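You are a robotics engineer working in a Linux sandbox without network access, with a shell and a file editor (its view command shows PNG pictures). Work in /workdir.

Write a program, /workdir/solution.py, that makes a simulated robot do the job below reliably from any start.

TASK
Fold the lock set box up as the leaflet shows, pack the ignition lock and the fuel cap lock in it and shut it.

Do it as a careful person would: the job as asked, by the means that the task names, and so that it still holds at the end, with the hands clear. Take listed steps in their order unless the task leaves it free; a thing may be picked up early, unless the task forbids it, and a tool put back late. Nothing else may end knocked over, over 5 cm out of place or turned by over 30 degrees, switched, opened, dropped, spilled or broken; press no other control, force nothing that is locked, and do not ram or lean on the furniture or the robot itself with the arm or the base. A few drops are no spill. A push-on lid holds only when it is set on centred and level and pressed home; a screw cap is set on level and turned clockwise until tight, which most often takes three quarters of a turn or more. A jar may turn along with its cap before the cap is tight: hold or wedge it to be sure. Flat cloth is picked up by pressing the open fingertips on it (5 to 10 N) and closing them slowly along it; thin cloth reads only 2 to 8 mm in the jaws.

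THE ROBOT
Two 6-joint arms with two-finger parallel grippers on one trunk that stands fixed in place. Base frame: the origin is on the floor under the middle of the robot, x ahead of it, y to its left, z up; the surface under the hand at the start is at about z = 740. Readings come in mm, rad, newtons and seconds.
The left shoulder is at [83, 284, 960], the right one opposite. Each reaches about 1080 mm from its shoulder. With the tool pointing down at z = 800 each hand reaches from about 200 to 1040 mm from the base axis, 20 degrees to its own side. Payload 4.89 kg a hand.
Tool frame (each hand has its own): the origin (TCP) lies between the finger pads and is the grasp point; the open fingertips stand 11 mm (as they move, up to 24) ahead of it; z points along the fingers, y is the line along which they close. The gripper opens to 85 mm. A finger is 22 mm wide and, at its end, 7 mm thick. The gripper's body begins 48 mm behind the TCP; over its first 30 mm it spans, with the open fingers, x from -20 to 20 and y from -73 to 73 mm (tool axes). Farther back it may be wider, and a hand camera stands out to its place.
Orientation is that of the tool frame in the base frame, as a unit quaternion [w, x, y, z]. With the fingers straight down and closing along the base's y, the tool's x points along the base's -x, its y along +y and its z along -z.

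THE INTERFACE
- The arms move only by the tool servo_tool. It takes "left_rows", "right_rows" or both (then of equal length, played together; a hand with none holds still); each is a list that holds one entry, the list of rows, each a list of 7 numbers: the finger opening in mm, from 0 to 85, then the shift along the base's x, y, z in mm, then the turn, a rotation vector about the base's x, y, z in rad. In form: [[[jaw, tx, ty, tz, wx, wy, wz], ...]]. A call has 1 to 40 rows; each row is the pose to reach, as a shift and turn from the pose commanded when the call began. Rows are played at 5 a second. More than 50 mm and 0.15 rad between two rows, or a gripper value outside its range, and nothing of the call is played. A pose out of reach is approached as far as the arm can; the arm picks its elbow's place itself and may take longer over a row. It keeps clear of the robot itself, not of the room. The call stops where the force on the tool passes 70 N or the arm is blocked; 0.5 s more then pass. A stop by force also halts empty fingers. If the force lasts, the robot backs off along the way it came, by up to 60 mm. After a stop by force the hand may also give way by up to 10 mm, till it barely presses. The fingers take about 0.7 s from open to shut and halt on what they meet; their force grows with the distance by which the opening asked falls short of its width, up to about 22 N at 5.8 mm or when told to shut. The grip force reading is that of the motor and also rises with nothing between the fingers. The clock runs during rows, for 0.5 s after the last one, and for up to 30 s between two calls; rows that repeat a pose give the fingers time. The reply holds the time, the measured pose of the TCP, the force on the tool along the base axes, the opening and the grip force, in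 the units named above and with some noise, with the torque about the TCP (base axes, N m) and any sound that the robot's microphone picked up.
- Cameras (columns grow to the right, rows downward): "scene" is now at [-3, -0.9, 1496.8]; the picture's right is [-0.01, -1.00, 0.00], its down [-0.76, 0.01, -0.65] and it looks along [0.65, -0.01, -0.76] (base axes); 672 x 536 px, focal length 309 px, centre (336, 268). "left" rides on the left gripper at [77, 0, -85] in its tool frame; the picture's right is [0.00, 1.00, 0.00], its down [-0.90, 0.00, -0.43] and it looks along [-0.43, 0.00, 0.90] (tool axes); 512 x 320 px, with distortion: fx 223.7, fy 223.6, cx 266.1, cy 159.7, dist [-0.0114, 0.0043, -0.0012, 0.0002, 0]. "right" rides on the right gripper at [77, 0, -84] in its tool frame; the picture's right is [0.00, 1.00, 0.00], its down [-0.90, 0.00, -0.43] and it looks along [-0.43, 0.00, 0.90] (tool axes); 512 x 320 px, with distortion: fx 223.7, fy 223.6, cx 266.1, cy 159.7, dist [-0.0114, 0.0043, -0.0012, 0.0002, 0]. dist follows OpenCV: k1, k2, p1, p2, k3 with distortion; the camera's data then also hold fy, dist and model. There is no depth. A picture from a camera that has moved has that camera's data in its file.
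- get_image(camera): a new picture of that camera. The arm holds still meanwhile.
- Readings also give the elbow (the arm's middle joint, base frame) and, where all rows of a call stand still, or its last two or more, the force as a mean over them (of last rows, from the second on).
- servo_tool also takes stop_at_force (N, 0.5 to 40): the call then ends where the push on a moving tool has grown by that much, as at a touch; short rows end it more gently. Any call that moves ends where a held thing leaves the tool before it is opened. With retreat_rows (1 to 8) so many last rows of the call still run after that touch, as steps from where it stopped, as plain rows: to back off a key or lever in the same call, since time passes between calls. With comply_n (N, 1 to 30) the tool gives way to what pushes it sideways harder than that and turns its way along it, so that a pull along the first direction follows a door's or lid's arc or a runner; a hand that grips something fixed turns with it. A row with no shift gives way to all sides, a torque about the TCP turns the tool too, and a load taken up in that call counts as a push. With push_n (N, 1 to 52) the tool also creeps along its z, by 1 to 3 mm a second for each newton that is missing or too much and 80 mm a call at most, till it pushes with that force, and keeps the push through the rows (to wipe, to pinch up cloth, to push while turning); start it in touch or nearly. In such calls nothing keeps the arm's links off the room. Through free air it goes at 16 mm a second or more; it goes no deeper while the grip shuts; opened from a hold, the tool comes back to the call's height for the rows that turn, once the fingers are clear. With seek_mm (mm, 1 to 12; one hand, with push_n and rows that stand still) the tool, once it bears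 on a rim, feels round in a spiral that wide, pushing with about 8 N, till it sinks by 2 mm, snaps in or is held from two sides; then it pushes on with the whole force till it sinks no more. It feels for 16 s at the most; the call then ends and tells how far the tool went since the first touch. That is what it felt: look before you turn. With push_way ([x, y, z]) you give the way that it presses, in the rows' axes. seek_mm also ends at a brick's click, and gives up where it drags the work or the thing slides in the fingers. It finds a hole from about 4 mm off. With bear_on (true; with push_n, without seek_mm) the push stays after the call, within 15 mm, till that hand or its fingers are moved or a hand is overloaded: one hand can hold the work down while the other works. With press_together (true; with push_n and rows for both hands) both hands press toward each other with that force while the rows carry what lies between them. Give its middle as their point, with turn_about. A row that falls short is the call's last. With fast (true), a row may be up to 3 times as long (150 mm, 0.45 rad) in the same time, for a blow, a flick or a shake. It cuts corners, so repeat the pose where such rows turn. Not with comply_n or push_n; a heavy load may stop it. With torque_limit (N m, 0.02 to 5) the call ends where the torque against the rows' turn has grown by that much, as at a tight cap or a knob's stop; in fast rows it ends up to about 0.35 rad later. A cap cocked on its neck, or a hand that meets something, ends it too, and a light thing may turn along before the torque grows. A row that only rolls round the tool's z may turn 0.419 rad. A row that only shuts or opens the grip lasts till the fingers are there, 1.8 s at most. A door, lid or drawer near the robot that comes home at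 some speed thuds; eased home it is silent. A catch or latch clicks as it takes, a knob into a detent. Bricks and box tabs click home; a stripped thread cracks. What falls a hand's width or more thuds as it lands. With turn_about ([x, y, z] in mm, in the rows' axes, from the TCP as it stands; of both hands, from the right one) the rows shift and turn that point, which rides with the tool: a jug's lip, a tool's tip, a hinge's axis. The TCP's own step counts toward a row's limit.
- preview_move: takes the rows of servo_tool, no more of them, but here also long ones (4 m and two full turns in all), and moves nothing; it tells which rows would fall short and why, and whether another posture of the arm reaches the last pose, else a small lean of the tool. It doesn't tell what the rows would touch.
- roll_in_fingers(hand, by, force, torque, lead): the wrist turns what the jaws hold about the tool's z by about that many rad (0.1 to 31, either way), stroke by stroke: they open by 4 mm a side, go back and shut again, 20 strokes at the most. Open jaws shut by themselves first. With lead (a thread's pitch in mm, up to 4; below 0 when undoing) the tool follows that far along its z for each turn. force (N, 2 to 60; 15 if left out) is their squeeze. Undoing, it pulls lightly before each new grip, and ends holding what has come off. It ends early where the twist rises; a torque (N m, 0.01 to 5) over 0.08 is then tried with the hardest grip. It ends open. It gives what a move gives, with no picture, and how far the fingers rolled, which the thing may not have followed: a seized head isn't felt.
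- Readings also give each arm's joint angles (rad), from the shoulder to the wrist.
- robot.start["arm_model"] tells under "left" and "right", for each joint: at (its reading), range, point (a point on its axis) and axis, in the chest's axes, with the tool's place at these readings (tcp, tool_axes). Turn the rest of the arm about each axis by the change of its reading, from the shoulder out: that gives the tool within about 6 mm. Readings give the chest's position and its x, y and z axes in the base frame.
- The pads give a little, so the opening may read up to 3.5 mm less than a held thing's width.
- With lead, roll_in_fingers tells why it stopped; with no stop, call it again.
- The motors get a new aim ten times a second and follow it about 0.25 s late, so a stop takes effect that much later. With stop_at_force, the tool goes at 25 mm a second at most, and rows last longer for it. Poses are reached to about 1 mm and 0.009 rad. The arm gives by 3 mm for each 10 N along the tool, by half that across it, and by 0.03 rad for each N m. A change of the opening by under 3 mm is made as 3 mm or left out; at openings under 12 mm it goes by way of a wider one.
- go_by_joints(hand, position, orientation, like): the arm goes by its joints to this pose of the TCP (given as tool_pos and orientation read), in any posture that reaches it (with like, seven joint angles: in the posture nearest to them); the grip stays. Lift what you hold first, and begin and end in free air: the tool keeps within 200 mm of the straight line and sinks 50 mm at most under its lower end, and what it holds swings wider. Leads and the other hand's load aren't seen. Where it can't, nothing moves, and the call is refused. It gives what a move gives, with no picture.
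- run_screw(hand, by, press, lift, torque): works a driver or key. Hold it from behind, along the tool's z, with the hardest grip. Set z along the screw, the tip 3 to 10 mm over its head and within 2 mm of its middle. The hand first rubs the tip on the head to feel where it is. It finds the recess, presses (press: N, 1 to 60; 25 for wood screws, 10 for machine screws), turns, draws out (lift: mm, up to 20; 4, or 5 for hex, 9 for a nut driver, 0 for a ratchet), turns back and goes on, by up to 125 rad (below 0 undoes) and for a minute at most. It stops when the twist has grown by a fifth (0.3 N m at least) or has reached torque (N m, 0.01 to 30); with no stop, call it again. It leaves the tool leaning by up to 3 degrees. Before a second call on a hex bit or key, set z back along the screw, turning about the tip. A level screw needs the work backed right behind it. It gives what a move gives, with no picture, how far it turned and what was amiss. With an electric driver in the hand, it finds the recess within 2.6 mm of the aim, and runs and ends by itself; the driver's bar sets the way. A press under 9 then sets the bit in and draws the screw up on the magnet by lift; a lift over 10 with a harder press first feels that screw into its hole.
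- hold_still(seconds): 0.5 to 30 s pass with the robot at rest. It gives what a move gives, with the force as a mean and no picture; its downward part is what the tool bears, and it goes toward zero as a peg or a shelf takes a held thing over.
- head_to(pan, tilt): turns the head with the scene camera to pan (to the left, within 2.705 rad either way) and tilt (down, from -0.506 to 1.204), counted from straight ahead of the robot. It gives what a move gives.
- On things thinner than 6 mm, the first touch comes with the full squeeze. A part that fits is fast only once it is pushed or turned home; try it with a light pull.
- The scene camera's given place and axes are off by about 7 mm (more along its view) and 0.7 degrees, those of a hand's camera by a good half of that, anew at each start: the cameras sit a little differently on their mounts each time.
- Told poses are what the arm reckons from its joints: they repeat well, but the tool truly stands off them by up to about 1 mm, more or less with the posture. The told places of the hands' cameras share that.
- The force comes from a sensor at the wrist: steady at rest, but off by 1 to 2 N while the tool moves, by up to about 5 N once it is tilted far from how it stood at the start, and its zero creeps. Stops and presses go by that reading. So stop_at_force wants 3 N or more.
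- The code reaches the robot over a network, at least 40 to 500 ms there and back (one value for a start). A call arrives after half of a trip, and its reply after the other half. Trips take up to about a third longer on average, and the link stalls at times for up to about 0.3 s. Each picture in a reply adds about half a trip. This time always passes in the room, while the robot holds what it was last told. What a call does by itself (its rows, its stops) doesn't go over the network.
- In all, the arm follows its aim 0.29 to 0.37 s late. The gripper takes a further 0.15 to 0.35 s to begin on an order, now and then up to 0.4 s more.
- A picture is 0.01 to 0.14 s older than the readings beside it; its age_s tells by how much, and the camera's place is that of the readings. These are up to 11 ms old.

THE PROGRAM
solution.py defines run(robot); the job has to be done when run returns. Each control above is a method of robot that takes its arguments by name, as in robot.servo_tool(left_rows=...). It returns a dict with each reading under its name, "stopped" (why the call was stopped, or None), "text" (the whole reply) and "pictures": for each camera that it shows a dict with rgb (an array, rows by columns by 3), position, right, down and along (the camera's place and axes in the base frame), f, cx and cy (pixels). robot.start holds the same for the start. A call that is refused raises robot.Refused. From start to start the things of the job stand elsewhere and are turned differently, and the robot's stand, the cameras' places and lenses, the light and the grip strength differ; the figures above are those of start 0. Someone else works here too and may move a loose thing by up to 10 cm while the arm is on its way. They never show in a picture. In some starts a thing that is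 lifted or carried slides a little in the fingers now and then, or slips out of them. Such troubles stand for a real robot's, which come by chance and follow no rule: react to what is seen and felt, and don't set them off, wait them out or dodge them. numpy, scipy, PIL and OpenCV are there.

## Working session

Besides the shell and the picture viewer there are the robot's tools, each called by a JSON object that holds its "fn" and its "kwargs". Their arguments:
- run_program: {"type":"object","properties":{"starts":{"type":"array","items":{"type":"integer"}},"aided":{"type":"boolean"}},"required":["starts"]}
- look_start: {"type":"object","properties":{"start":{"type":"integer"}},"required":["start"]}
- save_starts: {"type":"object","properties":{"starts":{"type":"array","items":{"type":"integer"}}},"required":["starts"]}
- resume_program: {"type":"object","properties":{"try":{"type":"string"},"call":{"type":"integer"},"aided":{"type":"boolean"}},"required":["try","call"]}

Start 0 reads:
time: 0.0
left_tool_pos: [682.2, 389.7, 1078.1]
left_orientation: [0.0, 0.0, 1.0, 0.0]
left_contact_force: [0.0, 0.0, 0.0]
left_ft_torque: [0.0, 0.0, 0.0]
left_gripper_width: 85.2
left_grip_force: 0.1
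left_joint angles: [-0.169, 0.284, 0.0, 1.408, 1.693, 1.571, -0.169]
left_elbow: [179.0, 433.0, 1368.1]
right_tool_pos: [538.5, -155.4, 994.6]
right_orientation: [-0.001, 0.0, 1.0, 0.0]
right_contact_force: [0.0, 0.0, 0.0]
right_ft_torque: [0.0, 0.0, 0.0]
right_gripper_width: 85.2
right_grip_force: 0.1
right_joint angles: [0.258, 0.155, 0.0, 1.791, 1.944, 1.571, 0.258]
right_elbow: [122.1, -397.0, 1380.0]
chest position: [0.1, -0.1, 959.8]
chest axes: [[1.0, -0.0002, 0.0], [0.0002, 1.0, 0.0], [0.0, 0.0, 1.0]]
head pan, tilt: [-0.01, 0.86]
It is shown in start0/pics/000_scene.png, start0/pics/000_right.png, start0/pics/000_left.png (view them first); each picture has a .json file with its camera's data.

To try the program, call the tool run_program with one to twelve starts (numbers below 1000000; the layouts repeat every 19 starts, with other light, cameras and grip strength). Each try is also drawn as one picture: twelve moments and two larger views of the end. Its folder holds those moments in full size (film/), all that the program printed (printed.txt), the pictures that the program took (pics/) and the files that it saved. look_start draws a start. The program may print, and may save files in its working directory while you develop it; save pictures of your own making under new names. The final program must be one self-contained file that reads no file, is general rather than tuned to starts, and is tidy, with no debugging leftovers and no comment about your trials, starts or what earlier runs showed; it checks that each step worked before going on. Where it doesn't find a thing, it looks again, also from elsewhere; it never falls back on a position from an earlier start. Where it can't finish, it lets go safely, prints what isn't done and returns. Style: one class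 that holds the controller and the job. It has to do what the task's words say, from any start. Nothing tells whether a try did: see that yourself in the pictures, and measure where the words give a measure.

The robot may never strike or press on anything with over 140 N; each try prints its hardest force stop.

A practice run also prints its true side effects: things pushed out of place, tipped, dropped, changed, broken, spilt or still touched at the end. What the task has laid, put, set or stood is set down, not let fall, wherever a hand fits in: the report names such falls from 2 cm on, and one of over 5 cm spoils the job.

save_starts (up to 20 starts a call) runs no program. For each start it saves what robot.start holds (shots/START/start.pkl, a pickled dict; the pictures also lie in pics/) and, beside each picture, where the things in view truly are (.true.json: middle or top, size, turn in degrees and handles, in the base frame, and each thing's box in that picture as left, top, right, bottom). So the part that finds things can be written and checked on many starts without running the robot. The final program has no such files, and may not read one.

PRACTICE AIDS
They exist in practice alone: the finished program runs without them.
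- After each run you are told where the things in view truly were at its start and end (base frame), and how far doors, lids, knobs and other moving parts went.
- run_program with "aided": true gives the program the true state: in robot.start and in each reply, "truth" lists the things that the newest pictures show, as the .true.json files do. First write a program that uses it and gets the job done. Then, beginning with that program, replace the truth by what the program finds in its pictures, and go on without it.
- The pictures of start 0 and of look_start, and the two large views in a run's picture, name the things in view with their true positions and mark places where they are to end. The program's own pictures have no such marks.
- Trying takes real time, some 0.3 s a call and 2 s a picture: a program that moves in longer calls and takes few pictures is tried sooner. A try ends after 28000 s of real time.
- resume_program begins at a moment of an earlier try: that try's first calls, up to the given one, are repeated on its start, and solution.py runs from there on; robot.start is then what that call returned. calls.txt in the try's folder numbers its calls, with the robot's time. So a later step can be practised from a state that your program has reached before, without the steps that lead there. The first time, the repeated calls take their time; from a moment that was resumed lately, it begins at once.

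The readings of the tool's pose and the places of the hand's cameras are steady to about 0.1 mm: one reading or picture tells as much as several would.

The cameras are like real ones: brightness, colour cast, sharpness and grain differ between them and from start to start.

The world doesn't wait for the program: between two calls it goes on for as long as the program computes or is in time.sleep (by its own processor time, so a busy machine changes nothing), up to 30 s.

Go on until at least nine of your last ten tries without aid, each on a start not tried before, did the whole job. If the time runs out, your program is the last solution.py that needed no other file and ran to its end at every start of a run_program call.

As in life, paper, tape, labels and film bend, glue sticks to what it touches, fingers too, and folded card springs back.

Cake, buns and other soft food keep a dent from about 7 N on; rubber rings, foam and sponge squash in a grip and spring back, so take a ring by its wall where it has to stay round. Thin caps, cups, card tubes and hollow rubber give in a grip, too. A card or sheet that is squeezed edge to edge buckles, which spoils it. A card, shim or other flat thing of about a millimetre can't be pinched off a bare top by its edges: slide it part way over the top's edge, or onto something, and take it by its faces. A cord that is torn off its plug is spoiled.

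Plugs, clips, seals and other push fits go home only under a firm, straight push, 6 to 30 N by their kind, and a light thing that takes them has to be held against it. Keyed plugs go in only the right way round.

```bash
cd /workdir; ls -laR . | head -50; cat start0/pics/*.json; nproc; free -g; python3 -c "import numpy, scipy, cv2, PIL; print(numpy.__version__, scipy.__version__, cv2.__version__, PIL.__version__)"
```

```text
.:
total 16
drwxr-xr-x  4 agent agent 4096 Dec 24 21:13 .
drwxr-xr-x 22 root  root  4096 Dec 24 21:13 ..
drwxr-xr-x  2 agent agent 4096 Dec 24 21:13 pics
drwxr-xr-x  3 agent agent 4096 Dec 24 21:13 start0

./pics:
total 8
drwxr-xr-x 2 agent agent 4096 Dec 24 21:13 .
drwxr-xr-x 4 agent agent 4096 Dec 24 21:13 ..

./start0:
total 12
drwxr-xr-x 3 agent agent 4096 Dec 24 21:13 .
drwxr-xr-x 4 agent agent 4096 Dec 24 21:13 ..
drwxr-xr-x 2 agent agent 4096 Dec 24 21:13 pics

./start0/pics:
total 1012
drwxr-xr-x 2 agent agent   4096 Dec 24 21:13 .
drwxr-xr-x 3 agent agent   4096 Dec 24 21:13 ..
-rw-r--r-- 1 agent agent    272 Jan  1  1970 000_left.json
-rw-r--r-- 1 agent agent 222283 Jan  1  1970 000_left.png
-rw-r--r-- 1 agent agent    271 Jan  1  1970 000_right.json
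-rw-r--r-- 1 agent agent 231573 Jan  1  1970 000_right.png
-rw-r--r-- 1 agent agent    194 Jan  1  1970 000_scene.json
-rw-r--r-- 1 agent agent 554279 Jan  1  1970 000_scene.png
{"position": [605.1, 391.0, 1161.9], "right": [0.0002, 1.0, 0.0003], "down": [0.9027, -0.0003, 0.4303], "along": [0.4303, 0.0002, -0.9027], "f": 223.7, "cx": 266.1, "cy": 159.7, "fy": 223.6, "dist": [-0.0114, 0.0043, -0.0012, 0.0002, 0], "model": "radial", "age_s": 0.033}{"position": [460.6, -154.9, 1079.7], "right": [0.0002, 1.0, 0.0003], "down": [0.903, -0.0003, 0.4297], "along": [0.4297, 0.0002, -0.903], "f": 223.7, "cx": 266.1, "cy": 159.7, "fy": 223.6, "dist": [-0.0114, 0.0043, -0.0012, 0.0002, 0], "model": "radial", "age_s": 0.028}{"position": [-3.0, -0.9, 1496.8], "right": [-0.0112, -0.9999, 0.0], "down": [-0.7582, 0.0085, -0.652], "along": [0.6519, -0.0073, -0.7583], "f": 309.2, "cx": 336.0, "cy": 268.0, "age_s": 0.031}2
               total        used        free      shared  buff/cache   available
Mem:               3           0           3           0           0           3
Swap:              0           0           0
2.3.5 1.16.1 4.12.0 12.3.0
```

View /workdir/start0/pics/000_scene.png

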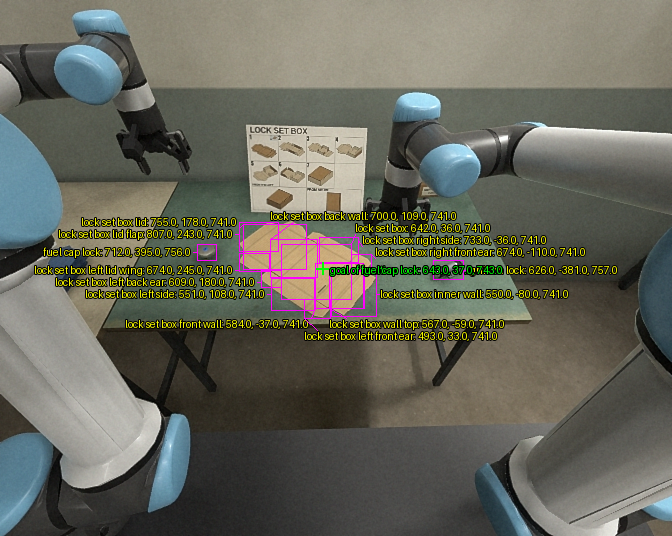

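View /workdir/start0/pics/000_right.png

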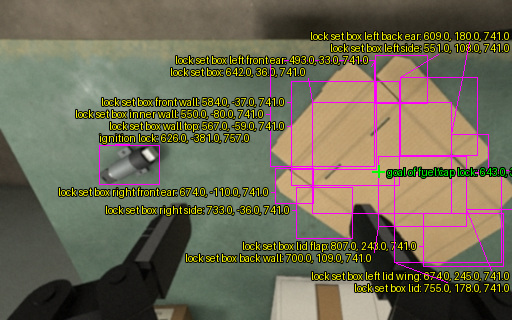

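View /workdir/start0/pics/000_left.png

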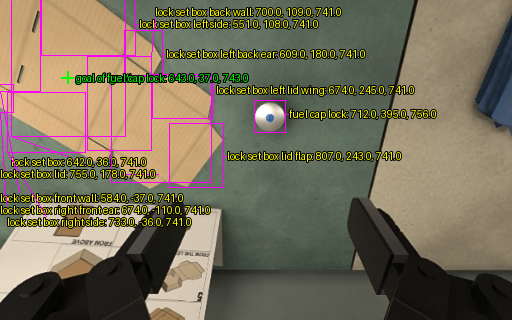

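{"fn": "save_starts", "kwargs": {"starts": [0,1,2,3,4,5,6,7,8,9,10,11,12,13,14,15,16,17,18]}}

```text
shots/0: start.pkl, pics/000_scene.true.json, pics/000_right.true.json, pics/000_left.true.json
shots/1: start.pkl, pics/000_scene.true.json, pics/000_right.true.json, pics/000_left.true.json
shots/2: start.pkl, pics/000_scene.true.json, pics/000_right.true.json, pics/000_left.true.json
shots/3: start.pkl, pics/000_scene.true.json, pics/000_right.true.json, pics/000_left.true.json
shots/4: start.pkl, pics/000_scene.true.json, pics/000_right.true.json, pics/000_left.true.json
shots/5: start.pkl, pics/000_scene.true.json, pics/000_right.true.json, pics/000_left.true.json
shots/6: start.pkl, pics/000_scene.true.json, pics/000_right.true.json, pics/000_left.true.json
shots/7: start.pkl, pics/000_scene.true.json, pics/000_right.true.json, pics/000_left.true.json
shots/8: start.pkl, pics/000_scene.true.json, pics/000_right.true.json, pics/000_left.true.json
shots/9: start.pkl, pics/000_scene.true.json, pics/000_right.true.json, pics/000_left.true.json
shots/10: start.pkl, pics/000_scene.true.json, pics/000_right.true.json, pics/000_left.true.json
shots/11: start.pkl, pics/000_scene.true.json, pics/000_right.true.json, pics/000_left.true.json
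shots/12: start.pkl, pics/000_scene.true.json, pics/000_right.true.json, pics/000_left.true.json
shots/13: start.pkl, pics/000_scene.true.json, pics/000_right.true.json, pics/000_left.true.json
shots/14: start.pkl, pics/000_scene.true.json, pics/000_right.true.json, pics/000_left.true.json
shots/15: start.pkl, pics/000_scene.true.json, pics/000_right.true.json, pics/000_left.true.json
shots/16: start.pkl, pics/000_scene.true.json, pics/000_right.true.json, pics/000_left.true.json
shots/17: start.pkl, pics/000_scene.true.json, pics/000_right.true.json, pics/000_left.true.json
shots/18: start.pkl, pics/000_scene.true.json, pics/000_right.true.json, pics/000_left.true.json
```

```bash
cd /workdir; ls -R shots/0; python3 - <<'E'
import pickle, json
s=pickle.load(open('shots/0/start.pkl','rb'))
for k,v in s.items():
    if k=='pictures':
        for c,p in v.items(): print(c,{a:(b.shape if a=='rgb' else b) for a,b in p.items()})
    else: print(k,':',v)
E
cat shots/0/pics/000_scene.true.json
```

```text
shots/0:
pics
start.pkl

shots/0/pics:
000_left.json
000_left.png
000_left.true.json
000_right.json
000_right.png
000_right.true.json
000_scene.json
000_scene.png
000_scene.true.json
stopped : None
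text : time: 0.0
left_tool_pos: [682.2, 389.7, 1078.1]
left_orientation: [0.0, 0.0, 1.0, 0.0]
left_contact_force: [0.0, 0.0, 0.0]
left_ft_torque: [0.0, 0.0, 0.0]
left_gripper_width: 85.2
left_grip_force: 0.1
left_joint angles: [-0.169, 0.284, 0.0, 1.408, 1.693, 1.571, -0.169]
left_elbow: [179.0, 433.0, 1368.1]
right_tool_pos: [538.5, -155.4, 994.6]
right_orientation: [-0.001, 0.0, 1.0, 0.0]
right_contact_force: [0.0, 0.0, 0.0]
right_ft_torque: [0.0, 0.0, 0.0]
right_gripper_width: 85.2
right_grip_force: 0.1
right_joint angles: [0.258, 0.155, 0.0, 1.791, 1.944, 1.571, 0.258]
right_elbow: [122.1, -397.0, 1380.0]
chest position: [0.1, -0.1, 959.8]
chest axes: [[1.0, -0.0002, 0.0], [0.0002, 1.0, 0.0], [0.0, 0.0, 1.0]]
head pan, tilt: [-0.01, 0.86]
time : 0.0
left_tool_pos : [682.2, 389.7, 1078.1]
left_orientation : [0.0, 0.0, 1.0, 0.0]
left_contact_force : [0.0, 0.0, 0.0]
left_ft_torque : [0.0, 0.0, 0.0]
left_gripper_width : 85.2
left_grip_force : 0.1
left_joint angles : [-0.169, 0.284, 0.0, 1.408, 1.693, 1.571, -0.169]
left_elbow : [179.0, 433.0, 1368.1]
right_tool_pos : [538.5, -155.4, 994.6]
right_orientation : [-0.001, 0.0, 1.0, 0.0]
right_contact_force : [0.0, 0.0, 0.0]
right_ft_torque : [0.0, 0.0, 0.0]
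right_gripper_width : 85.2
right_grip_force : 0.1
right_joint angles : [0.258, 0.155, 0.0, 1.791, 1.944, 1.571, 0.258]
right_elbow : [122.1, -397.0, 1380.0]
chest position : [0.1, -0.1, 959.8]
chest axes : [[1.0, -0.0002, 0.0], [0.0002, 1.0, 0.0], [0.0, 0.0, 1.0]]
head pan, tilt : [-0.01, 0.86]
scene {'position': array([-3.0000e+00, -9.0000e-01,  1.4968e+03]), 'right': array([-0.0112, -0.9999,  0.    ]), 'down': array([-0.7582,  0.0085, -0.652 ]), 'along': array([ 0.6519, -0.0073, -0.7583]), 'f': 309.2, 'cx': 336.0, 'cy': 268.0, 'age_s': 0.031, 'rgb': (536, 672, 3)}
right {'position': array([ 460.6, -154.9, 1079.7]), 'right': array([2.e-04, 1.e+00, 3.e-04]), 'down': array([ 9.030e-01, -3.000e-04,  4.297e-01]), 'along': array([ 4.297e-01,  2.000e-04, -9.030e-01]), 'f': 223.7, 'cx': 266.1, 'cy': 159.7, 'fy': 223.6, 'dist': array([-0.0114,  0.0043, -0.0012,  0.0002,  0.    ]), 'model': 'radial', 'age_s': 0.028, 'rgb': (320, 512, 3)}
left {'position': array([ 605.1,  391. , 1161.9]), 'right': array([2.e-04, 1.e+00, 3.e-04]), 'down': array([ 9.027e-01, -3.000e-04,  4.303e-01]), 'along': array([ 4.303e-01,  2.000e-04, -9.027e-01]), 'f': 223.7, 'cx': 266.1, 'cy': 159.7, 'fy': 223.6, 'dist': array([-0.0114,  0.0043, -0.0012,  0.0002,  0.    ]), 'model': 'radial', 'age_s': 0.033, 'rgb': (320, 512, 3)}
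arm_model : {'left': {'at': [-0.1686, 0.28466, 0.0, 1.40848, 1.69262, 1.57045, -0.16877], 'range': [[-2.96706, 2.96706], [-1.65806, 1.95477], [0.0, 0.0], [0.03491, 2.86234], [-1.15192, 4.76475], [-2.96706, 2.96706], [-3.05433, 3.05433]], 'point': [[60.0, 420.0, 0.0], [83.2, 284.0, 0.0], [83.2, 284.0, 0.0], [178.8, 433.1, 407.9], [562.4, 498.4, 360.1], [583.7, 373.2, 360.1], [682.2, 389.9, 260.0]], 'axis': [[0.0, 0.0, -1.0], [-0.1677, 0.9858, 0.0], [0.0, 0.0, 0.0], [-0.1677, 0.9858, 0.0], [0.1677, -0.9858, 0.0], [0.9858, 0.1677, -0.0006], [0.0005, 0.0004, 1.0]], 'slides': [False, False, False, False, False, False, False], 'tcp': [682.2, 389.9, 118.0], 'tool_axes': [[-1.0, 0.0002, 0.0005], [0.0002, 1.0, -0.0004], [-0.0005, -0.0004, -1.0]]}, 'right': {'at': [0.25796, 0.15481, 0.0, 1.79001, 1.94377, 1.5708, 0.25831], 'range': [[-2.96706, 2.96706], [-1.65806, 1.95477], [0.0, 0.0], [0.03491, 2.86234], [-1.15192, 4.76475], [-2.96706, 2.96706], [-3.05433, 3.05433]], 'point': [[60.0, -420.0, 0.0], [24.8, -286.6, 0.0], [24.8, -286.6, 0.0], [121.6, -396.5, 419.9], [474.4, -303.4, 276.6], [442.0, -180.6, 276.6], [538.6, -155.1, 176.5]], 'axis': [[0.0, 0.0, 1.0], [-0.2551, 0.9669, 0.0], [0.0, 0.0, 0.0], [-0.2551, 0.9669, 0.0], [0.2551, -0.9669, 0.0], [-0.9669, -0.2551, 0.0012], [-0.0011, -0.0003, -1.0]], 'slides': [False, False, False, False, False, False, False], 'tcp': [538.4, -155.2, 34.5], 'tool_axes': [[-1.0, 0.0004, 0.0011], [0.0004, 1.0, -0.0003], [-0.0011, -0.0003, -1.0]]}}
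{"time_s": 0.0, "things": [{"name": "lock set box", "centre": [642.0, 36.0, 741.0], "size": [183.0, 138.0, 3.0], "yaw": -38.0, "tilt": 0, "foot_top_z": [740.0, 743.0], "box": [281, 244, 351, 299]}, {"name": "ignition lock", "centre": [626.0, -381.0, 757.0], "size": [106.0, 52.0, 34.0], "yaw": 118.0, "tilt": 0, "foot_top_z": [740.0, 774.0], "box": [433, 260, 463, 279]}, {"name": "lock set box inside", "top": [643.0, 37.0, 743.0], "size": [156.0, 101.0], "yaw": -38.0}, {"name": "fuel cap lock", "centre": [712.0, 395.0, 756.0], "size": [56.0, 56.0, 32.0], "yaw": 177.0, "tilt": 0, "foot_top_z": [740.0, 771.0], "box": [197, 244, 216, 260]}, {"name": "lock set box inner wall", "centre": [550.0, -80.0, 741.0], "handles": [[541.0, -92.0, 741.0]], "moves": "turns", "axis": [-0.78, 0.62, 0.0], "pivot": [565.0, -61.0, 741.0], "now": 0.0, "shut_open": [90.0, 0.0], "box": [331, 271, 376, 316]}, {"name": "lock set box wall top", "centre": [567.0, -59.0, 741.0], "moves": "turns", "axis": [-0.78, 0.62, 0.0], "pivot": [569.0, -56.0, 741.0], "now": -0.0, "shut_open": [90.0, 0.0], "box": [329, 270, 364, 308]}, {"name": "lock set box front wall", "centre": [584.0, -37.0, 741.0], "moves": "turns", "axis": [-0.78, 0.62, 0.0], "pivot": [599.0, -18.0, 741.0], "now": -0.0, "shut_open": [90.0, 0.0], "box": [315, 263, 363, 308]}, {"name": "lock set box right front ear", "centre": [674.0, -110.0, 741.0], "handles": [[656.0, -126.0, 741.0]], "moves": "turns", "axis": [-0.78, 0.62, 0.0], "pivot": [692.0, -88.0, 741.0], "now": -0.0, "shut_open": [90.0, 0.0], "box": [351, 254, 371, 270]}, {"name": "lock set box left front ear", "centre": [493.0, 33.0, 741.0], "handles": [[486.0, 9.0, 741.0]], "moves": "turns", "axis": [-0.78, 0.62, 0.0], "pivot": [510.0, 56.0, 741.0], "now": -0.0, "shut_open": [90.0, 0.0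], "box": [304, 299, 330, 318]}, {"name": "lock set box right side", "centre": [733.0, -36.0, 741.0], "moves": "turns", "axis": [-0.62, -0.78, 0.0], "pivot": [714.0, -21.0, 741.0], "now": 0.0, "shut_open": [90.0, 0.0], "box": [319, 237, 358, 262]}, {"name": "lock set box left side", "centre": [551.0, 108.0, 741.0], "moves": "turns", "axis": [0.62, 0.78, 0.0], "pivot": [570.0, 93.0, 741.0], "now": 0.0, "shut_open": [90.0, 0.0], "box": [271, 278, 314, 310]}, {"name": "lock set box left lid wing", "centre": [674.0, 245.0, 741.0], "handles": [[670.0, 263.0, 741.0]], "moves": "turns", "axis": [0.62, 0.78, 0.0], "pivot": [687.0, 232.0, 741.0], "now": 0.0, "shut_open": [90.0, 0.0], "box": [239, 253, 269, 271]}, {"name": "lock set box lid flap", "centre": [807.0, 243.0, 741.0], "handles": [[814.0, 253.0, 741.0]], "moves": "turns", "axis": [0.78, -0.62, 0.0], "pivot": [794.0, 228.0, 741.0], "now": 0.0, "shut_open": [90.0, 0.0], "box": [239, 222, 278, 251]}, {"name": "lock set box back wall", "centre": [700.0, 109.0, 741.0], "moves": "turns", "axis": [0.78, -0.62, 0.0], "pivot": [685.0, 90.0, 741.0], "now": -0.0, "shut_open": [90.0, 0.0], "box": [270, 239, 317, 277]}, {"name": "lock set box left back ear", "centre": [609.0, 180.0, 741.0], "handles": [[630.0, 190.0, 741.0]], "moves": "turns", "axis": [0.78, -0.62, 0.0], "pivot": [592.0, 159.0, 741.0], "now": 0.0, "shut_open": [90.0, 0.0], "box": [261, 270, 281, 287]}, {"name": "lock set box lid", "centre": [755.0, 178.0, 741.0], "moves": "turns", "axis": [0.78, -0.62, 0.0], "pivot": [715.0, 128.0, 741.0], "now": -0.0, "shut_open": [90.0, 0.0], "box": [243, 224, 306, 269]}]}
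```

```bash
cd /workdir; mkdir -p v; python3 - <<'E'
from PIL import Image
import pickle
s=pickle.load(open('shots/0/start.pkl','rb'))
im=Image.fromarray(s['pictures']['scene']['rgb'])
im.crop((180,100,500,340)).resize((1280,960),Image.LANCZOS).save('v/a.png')
im=Image.fromarray(s['pictures']['right']['rgb'])
im.resize((1280,800),Image.LANCZOS).save('v/b.png')
im=Image.fromarray(s['pictures']['left']['rgb'])
im.resize((1280,800),Image.LANCZOS).save('v/c.png')
E
```

```text
(no output)
```

View /workdir/v/a.png

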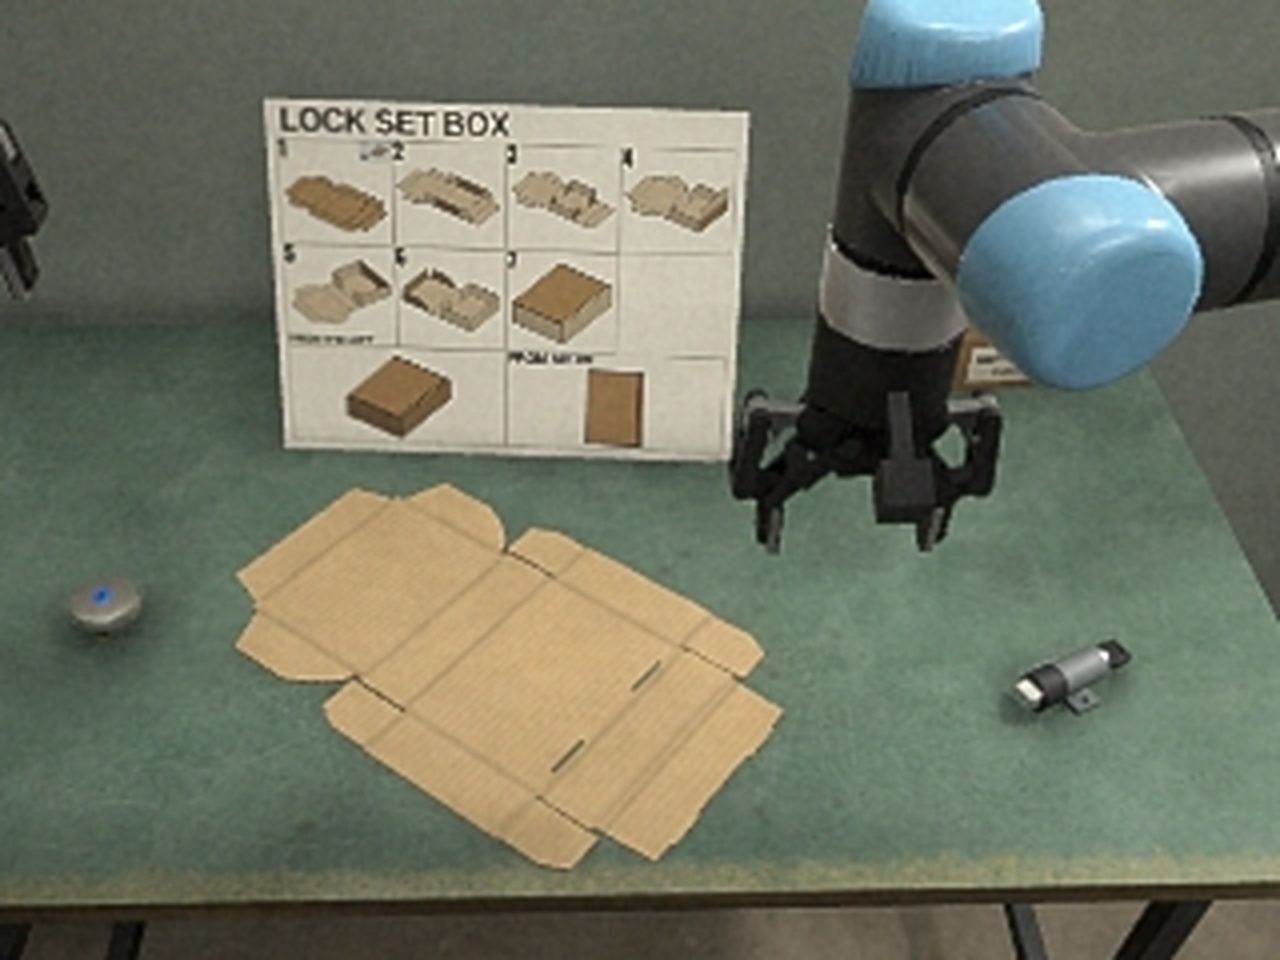

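View /workdir/v/b.png

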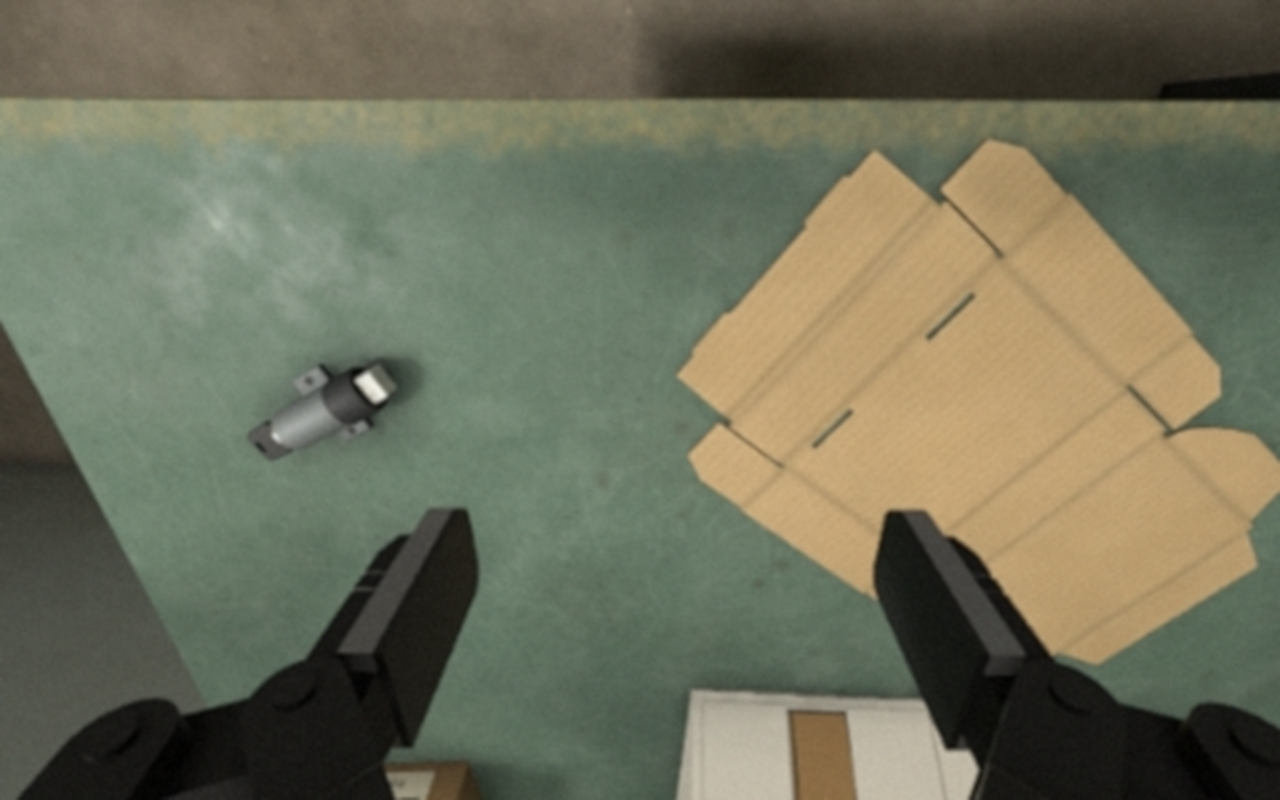

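```bash
cd /workdir; python3 - <<'E'
from PIL import Image, ImageDraw
import pickle, json
for part in range(2):
    W=Image.new('RGB',(1600,1440))
    for j,i in enumerate(range(part*12,min(19,part*12+12))):
        s=pickle.load(open(f'shots/{i}/start.pkl','rb'))
        im=Image.fromarray(s['pictures']['scene']['rgb']).crop((130,90,530,360)).resize((533,360),Image.LANCZOS)
        ImageDraw.Draw(im).text((5,5),str(i),fill=(255,0,0))
        W.paste(im,((j%3)*533,(j//3)*360))
    W.save(f'v/all{part}.png')
for i in range(19):
    t=json.load(open(f'shots/{i}/pics/000_scene.true.json'))
    print(i, [(x['name'],x.get('centre',x.get('top')),x.get('size'),x.get('yaw')) for x in t['things'] if 'moves' not in x])
E
```

```text
0 [('lock set box', [642.0, 36.0, 741.0], [183.0, 138.0, 3.0], -38.0), ('ignition lock', [626.0, -381.0, 757.0], [106.0, 52.0, 34.0], 118.0), ('lock set box inside', [643.0, 37.0, 743.0], [156.0, 101.0], -38.0), ('fuel cap lock', [712.0, 395.0, 756.0], [56.0, 56.0, 32.0], 177.0)]
1 [('lock set box', [601.0, -63.0, 741.0], [183.0, 138.0, 3.0], -109.0), ('ignition lock', [723.0, -364.0, 757.0], [106.0, 52.0, 34.0], -163.0), ('lock set box inside', [603.0, -64.0, 743.0], [156.0, 101.0], -109.0), ('fuel cap lock', [694.0, 106.0, 756.0], [56.0, 56.0, 32.0], -8.0)]
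2 [('lock set box', [700.0, -41.0, 741.0], [183.0, 138.0, 3.0], 20.0), ('ignition lock', [820.0, -387.0, 757.0], [106.0, 52.0, 34.0], -136.0), ('lock set box inside', [699.0, -40.0, 743.0], [156.0, 101.0], 20.0), ('fuel cap lock', [705.0, 270.0, 756.0], [56.0, 56.0, 32.0], 114.0)]
3 [('lock set box', [649.0, 43.0, 741.0], [183.0, 138.0, 3.0], 104.0), ('ignition lock', [607.0, -321.0, 757.0], [106.0, 52.0, 34.0], 24.0), ('lock set box inside', [647.0, 43.0, 743.0], [156.0, 101.0], 104.0), ('fuel cap lock', [855.0, 232.0, 756.0], [56.0, 56.0, 32.0], -100.0)]
4 [('lock set box', [634.0, 33.0, 741.0], [183.0, 138.0, 3.0], -155.0), ('ignition lock', [613.0, -323.0, 757.0], [106.0, 52.0, 34.0], -116.0), ('lock set box inside', [634.0, 31.0, 743.0], [156.0, 101.0], -155.0), ('fuel cap lock', [769.0, 421.0, 756.0], [56.0, 56.0, 32.0], -151.0)]
5 [('lock set box', [702.0, 6.0, 741.0], [183.0, 138.0, 3.0], 27.0), ('ignition lock', [724.0, -413.0, 757.0], [106.0, 52.0, 34.0], 21.0), ('lock set box inside', [701.0, 8.0, 743.0], [156.0, 101.0], 27.0), ('fuel cap lock', [917.0, 188.0, 756.0], [56.0, 56.0, 32.0], -107.0)]
6 [('lock set box', [723.0, 126.0, 741.0], [183.0, 138.0, 3.0], 171.0), ('ignition lock', [542.0, -135.0, 757.0], [106.0, 52.0, 34.0], 62.0), ('lock set box inside', [723.0, 125.0, 743.0], [156.0, 101.0], 171.0), ('fuel cap lock', [822.0, 399.0, 756.0], [56.0, 56.0, 32.0], 33.0)]
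7 [('lock set box', [797.0, 0.0, 741.0], [183.0, 138.0, 3.0], -20.0), ('ignition lock', [836.0, -291.0, 757.0], [106.0, 52.0, 34.0], -60.0), ('lock set box inside', [798.0, 1.0, 743.0], [156.0, 101.0], -20.0), ('fuel cap lock', [777.0, 355.0, 756.0], [56.0, 56.0, 32.0], -130.0)]
8 [('lock set box', [775.0, 15.0, 741.0], [183.0, 138.0, 3.0], -146.0), ('ignition lock', [678.0, -375.0, 757.0], [106.0, 52.0, 34.0], -91.0), ('lock set box inside', [776.0, 13.0, 743.0], [156.0, 101.0], -146.0), ('fuel cap lock', [919.0, 251.0, 756.0], [56.0, 56.0, 32.0], 143.0)]
9 [('lock set box', [712.0, -3.0, 741.0], [183.0, 138.0, 3.0], -124.0), ('ignition lock', [821.0, -410.0, 757.0], [106.0, 52.0, 34.0], 44.0), ('lock set box inside', [713.0, -4.0, 743.0], [156.0, 101.0], -124.0), ('fuel cap lock', [859.0, 348.0, 756.0], [56.0, 56.0, 32.0], -99.0)]
10 [('lock set box', [705.0, -118.0, 741.0], [183.0, 138.0, 3.0], 148.0), ('ignition lock', [736.0, -415.0, 757.0], [106.0, 52.0, 34.0], -36.0), ('lock set box inside', [704.0, -119.0, 743.0], [156.0, 101.0], 148.0), ('fuel cap lock', [779.0, 209.0, 756.0], [56.0, 56.0, 32.0], 71.0)]
11 [('lock set box', [788.0, 115.0, 741.0], [183.0, 138.0, 3.0], 159.0), ('ignition lock', [897.0, -140.0, 757.0], [106.0, 52.0, 34.0], 26.0), ('lock set box inside', [787.0, 114.0, 743.0], [156.0, 101.0], 159.0), ('fuel cap lock', [658.0, 448.0, 756.0], [56.0, 56.0, 32.0], 36.0)]
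12 [('lock set box', [650.0, -9.0, 741.0], [183.0, 138.0, 3.0], -35.0), ('ignition lock', [658.0, -342.0, 757.0], [106.0, 52.0, 34.0], -42.0), ('lock set box inside', [651.0, -7.0, 743.0], [156.0, 101.0], -35.0), ('fuel cap lock', [565.0, 228.0, 756.0], [56.0, 56.0, 32.0], -18.0)]
13 [('lock set box', [788.0, -20.0, 741.0], [183.0, 138.0, 3.0], 134.0), ('ignition lock', [646.0, -370.0, 757.0], [106.0, 52.0, 34.0], -46.0), ('lock set box inside', [787.0, -21.0, 743.0], [156.0, 101.0], 134.0), ('fuel cap lock', [718.0, 238.0, 756.0], [56.0, 56.0, 32.0], -120.0)]
14 [('lock set box', [763.0, 45.0, 741.0], [183.0, 138.0, 3.0], 9.0), ('ignition lock', [590.0, -308.0, 757.0], [106.0, 52.0, 34.0], 62.0), ('lock set box inside', [762.0, 46.0, 743.0], [156.0, 101.0], 9.0), ('fuel cap lock', [820.0, 360.0, 756.0], [56.0, 56.0, 32.0], -113.0)]
15 [('lock set box', [725.0, -208.0, 741.0], [183.0, 138.0, 3.0], 15.0), ('ignition lock', [570.0, -396.0, 757.0], [106.0, 52.0, 34.0], -73.0), ('lock set box inside', [724.0, -206.0, 743.0], [156.0, 101.0], 15.0), ('fuel cap lock', [746.0, 198.0, 756.0], [56.0, 56.0, 32.0], -143.0)]
16 [('lock set box', [583.0, 45.0, 741.0], [183.0, 138.0, 3.0], -17.0), ('ignition lock', [663.0, -308.0, 757.0], [106.0, 52.0, 34.0], 78.0), ('lock set box inside', [584.0, 47.0, 743.0], [156.0, 101.0], -17.0), ('fuel cap lock', [541.0, 347.0, 756.0], [56.0, 56.0, 32.0], -167.0)]
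17 [('lock set box', [728.0, -39.0, 741.0], [183.0, 138.0, 3.0], -137.0), ('ignition lock', [964.0, -363.0, 757.0], [106.0, 52.0, 34.0], -179.0), ('lock set box inside', [730.0, -40.0, 743.0], [156.0, 101.0], -137.0), ('fuel cap lock', [812.0, 322.0, 756.0], [56.0, 56.0, 32.0], -117.0)]
18 [('lock set box', [680.0, 32.0, 741.0], [183.0, 138.0, 3.0], 157.0), ('ignition lock', [635.0, -294.0, 757.0], [106.0, 52.0, 34.0], -173.0), ('lock set box inside', [680.0, 30.0, 743.0], [156.0, 101.0], 157.0), ('fuel cap lock', [589.0, 468.0, 756.0], [56.0, 56.0, 32.0], -130.0)]
```

View /workdir/v/all0.png

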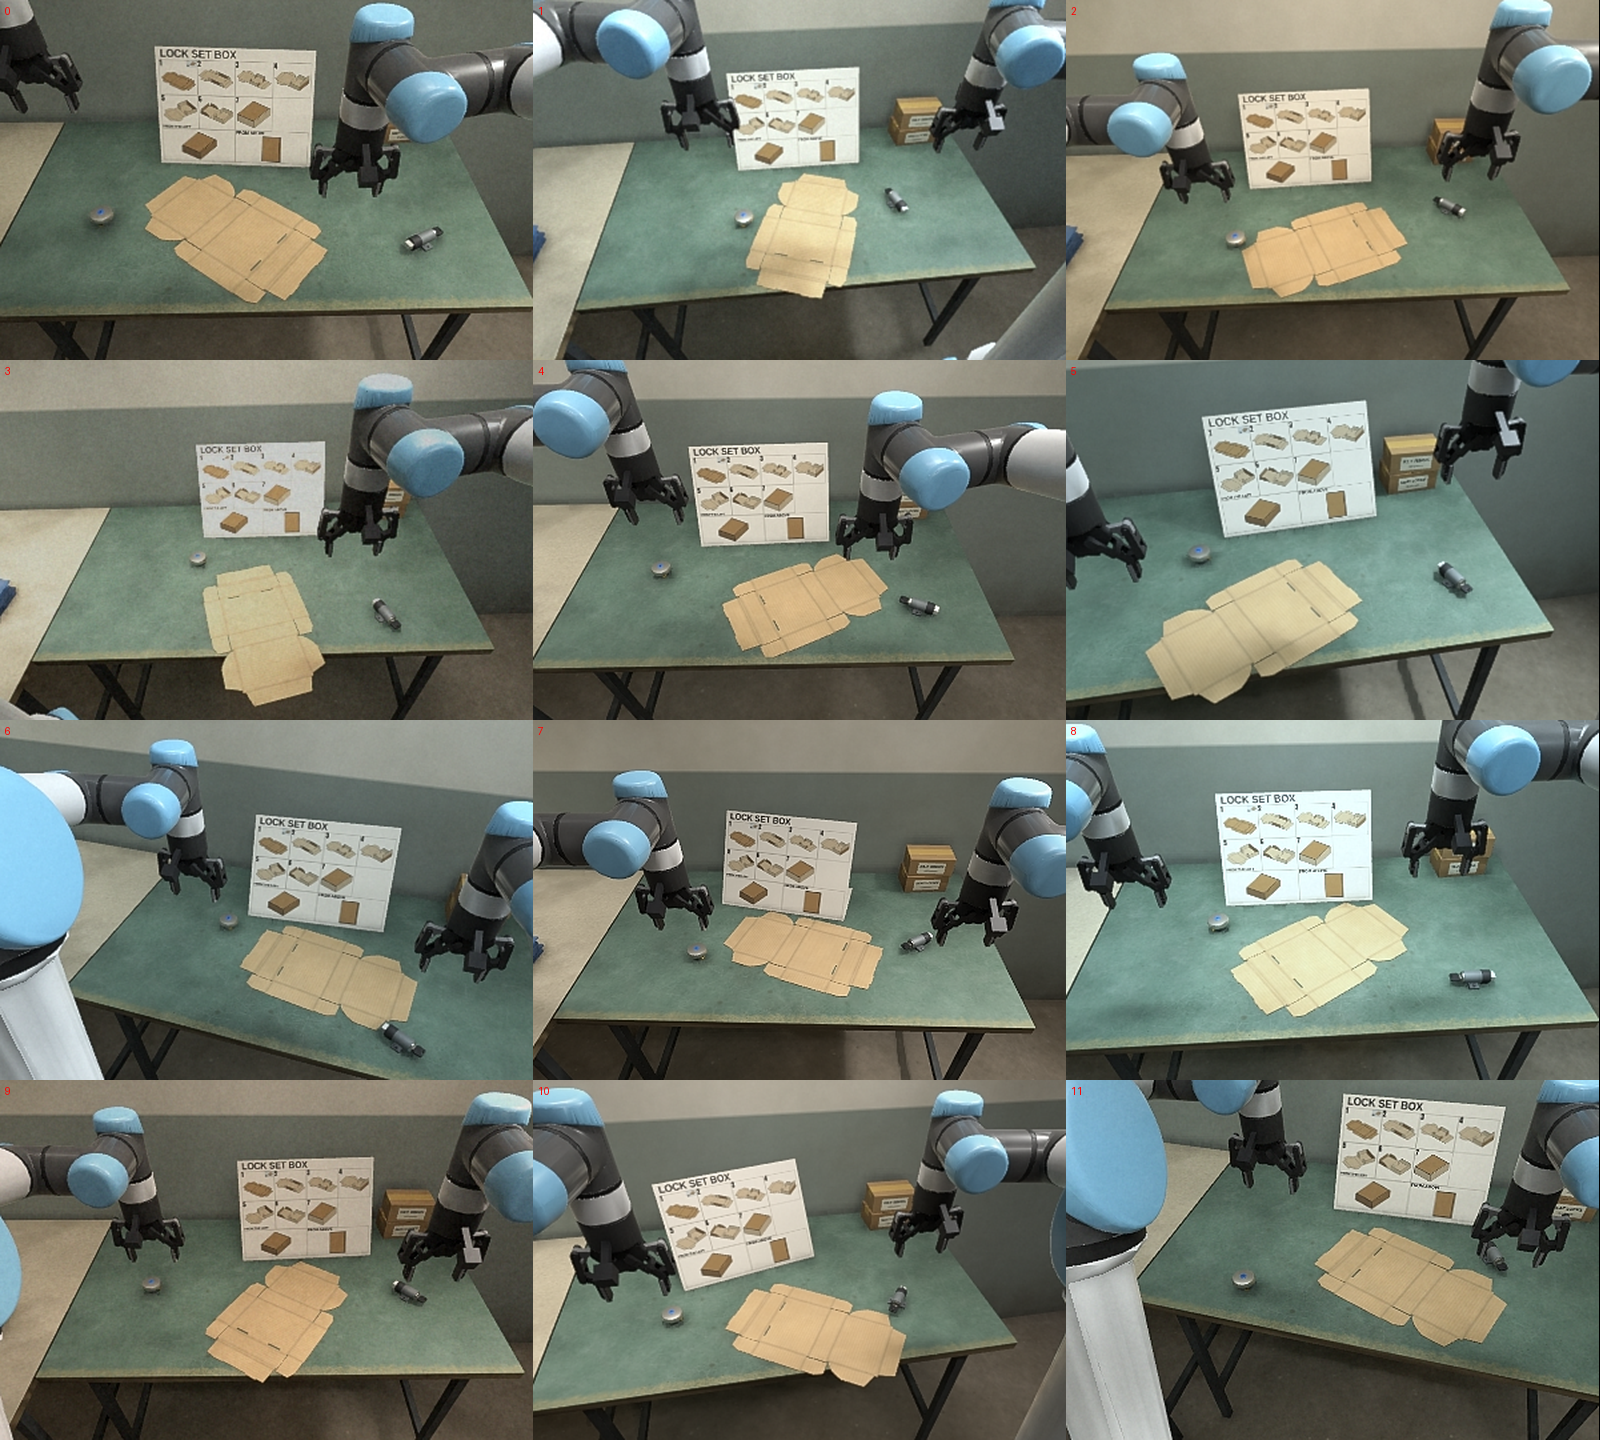

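View /workdir/v/all1.png

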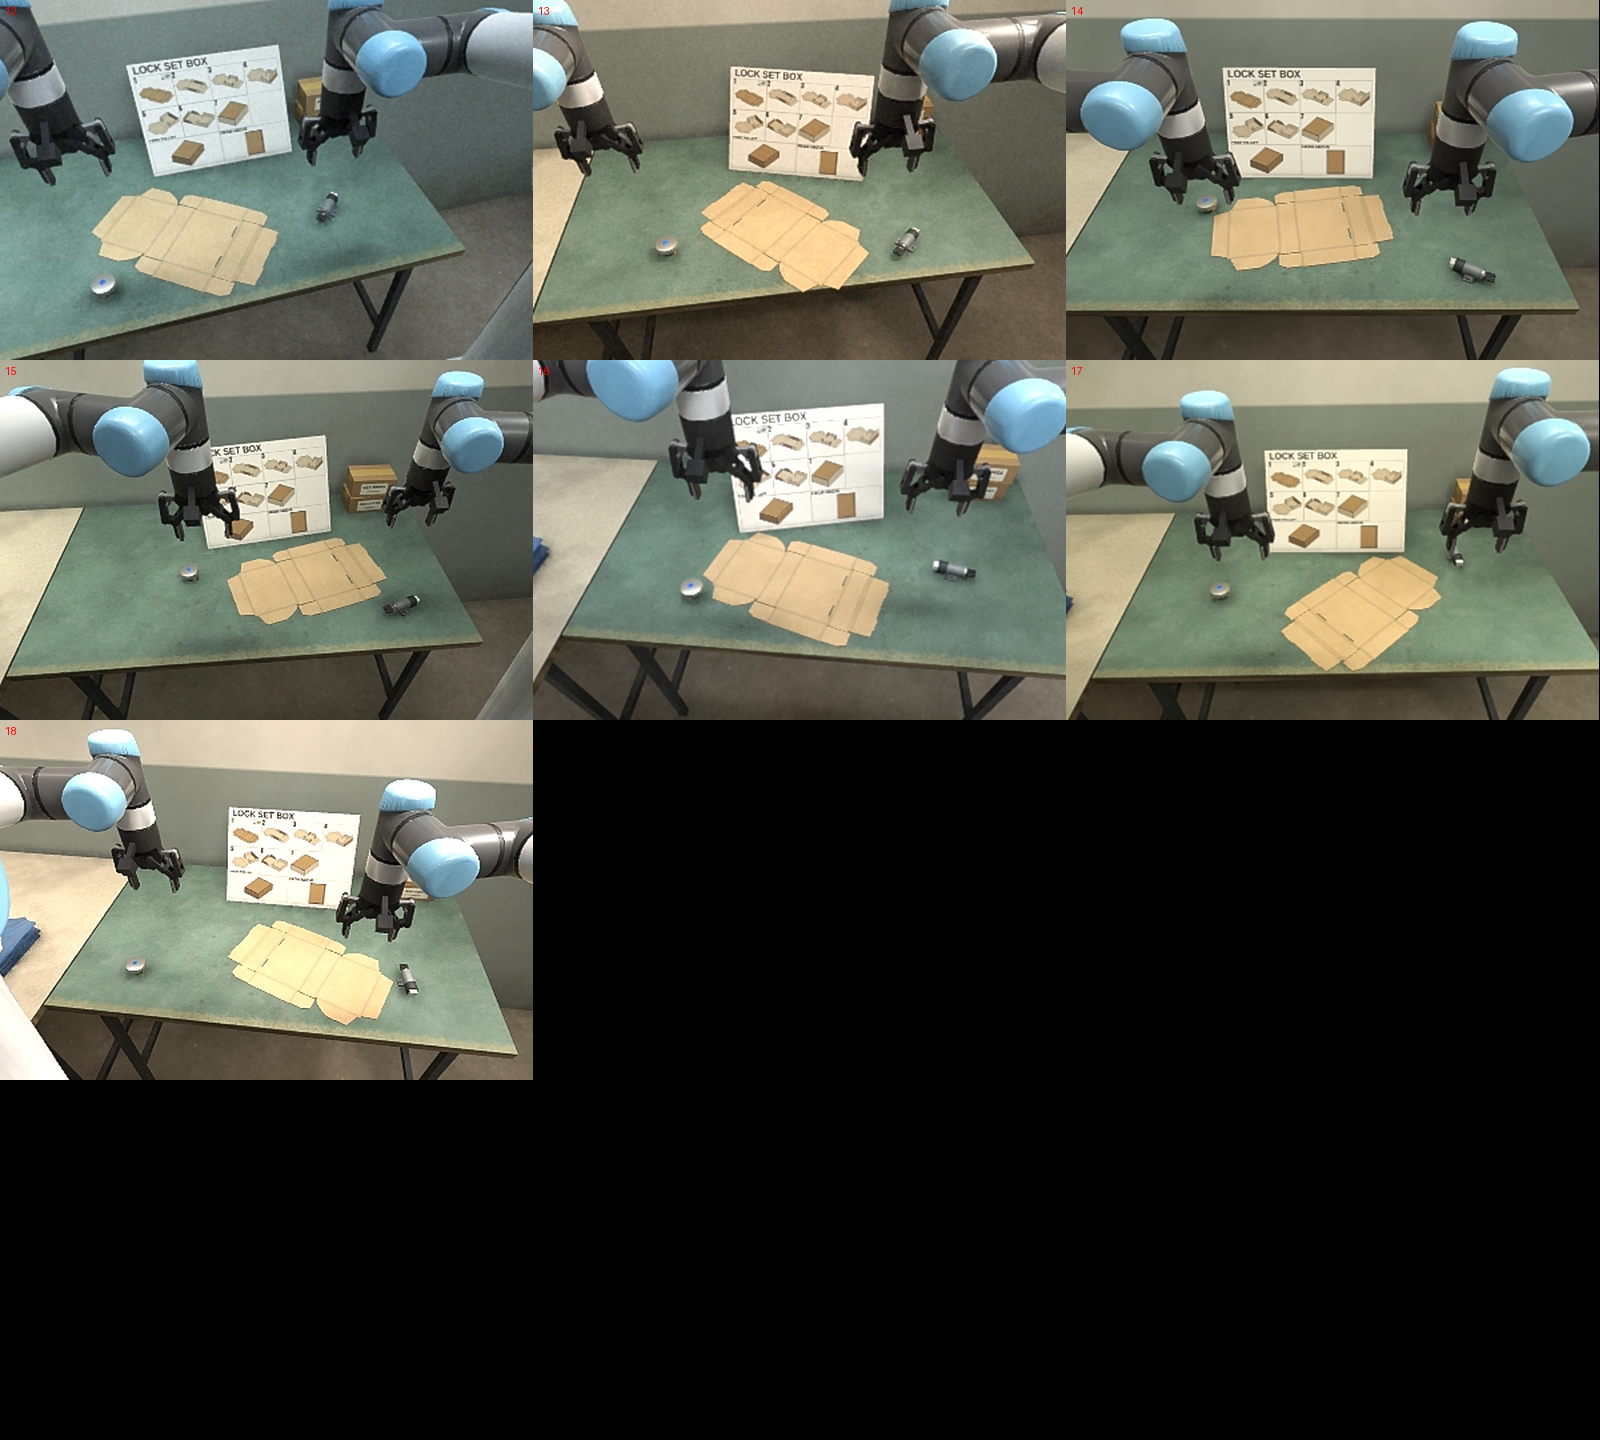

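```bash
cd /workdir; mkdir -p dev; cat > dev/base.py <<'E'
import numpy as np, time, json
from scipy.spatial.transform import Rotation as Rot
DOWN = np.array([[-1.,0,0],[0,1,0],[0,0,-1]])
def q2R(q): return Rot.from_quat([q[1],q[2],q[3],q[0]]).as_matrix()
def R2q(R):
    q=Rot.from_matrix(R).as_quat(); return [float(q[3]),float(q[0]),float(q[1]),float(q[2])]
def rot(ax,deg): return Rot.from_rotvec(np.asarray(ax,float)/np.linalg.norm(ax)*np.radians(deg)).as_matrix()
X,Y,Z=np.eye(3)
class Bot:
    def __init__(s,robot):
        s.r=robot; s.last=robot.start
        s.p={};s.R={};s.jaw={}
        for h in('left','right'):
            s.sync(h); s.jaw[h]=min(85.,s.last[h+'_gripper_width'])
    def sync(s,h):
        s.p[h]=np.array(s.last[h+'_tool_pos'],float); s.R[h]=q2R(s.last[h+'_orientation'])
    def go(s,h,p=None,R=None,jaw=None,step=40,turn=0.13,**kw):
        p=s.p[h] if p is None else np.asarray(p,float); R=s.R[h] if R is None else R
        jaw=s.jaw[h] if jaw is None else jaw
        d=p-s.p[h]; w=Rot.from_matrix(R@s.R[h].T).as_rotvec()
        n=int(max(1,np.ceil(np.linalg.norm(d)/step),np.ceil(np.linalg.norm(w)/turn)))
        done=0
        while done<n:
            m=min(40,n-done)
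            rows=[[jaw]+list(d*(i+1)/n)+list(w*(i+1)/n) for i in range(m)]
            s.last=s.r.servo_tool(**{h+'_rows':[rows]},**kw)
            s.jaw[h]=jaw
            if s.last['stopped']:
                print('STOP',s.last['stopped']); s.sync(h); return s.last
            s.p[h]=s.p[h]+d*m/n; s.R[h]=Rot.from_rotvec(w*m/n).as_matrix()@s.R[h]
            done+=m
        return s.last
E
cat dev/base.py > solution.py; cat >> solution.py <<'E'
def run(robot):
    import os,sys
    print(os.getcwd(), [m for m in dir(robot) if not m.startswith('_')])
    b=Bot(robot)
    b.go('left',[500,400,1050])
    R=rot(Y,-50)@DOWN
    r=b.go('right',[800,50,1000],R)
    print(r['text']); print(r['pictures'].keys())
    r=robot.get_image(camera='right'); print(r['text'])
    for y in (130,50,-30):
        for z in (1010,930):
            b.go('right',[890,y,z],R)
            robot.get_image(camera='right')
    b.go('right',[700,0,1000],DOWN)
    R=rot(Y,25)@DOWN
    for x,y in((700,80),(560,-20),(750,180),(640,40)):
        b.go('right',[x-40,y,900],R)
        robot.get_image(camera='right')
    print(robot.get_image(camera='scene')['text'])
E
```

```text
(no output)
```

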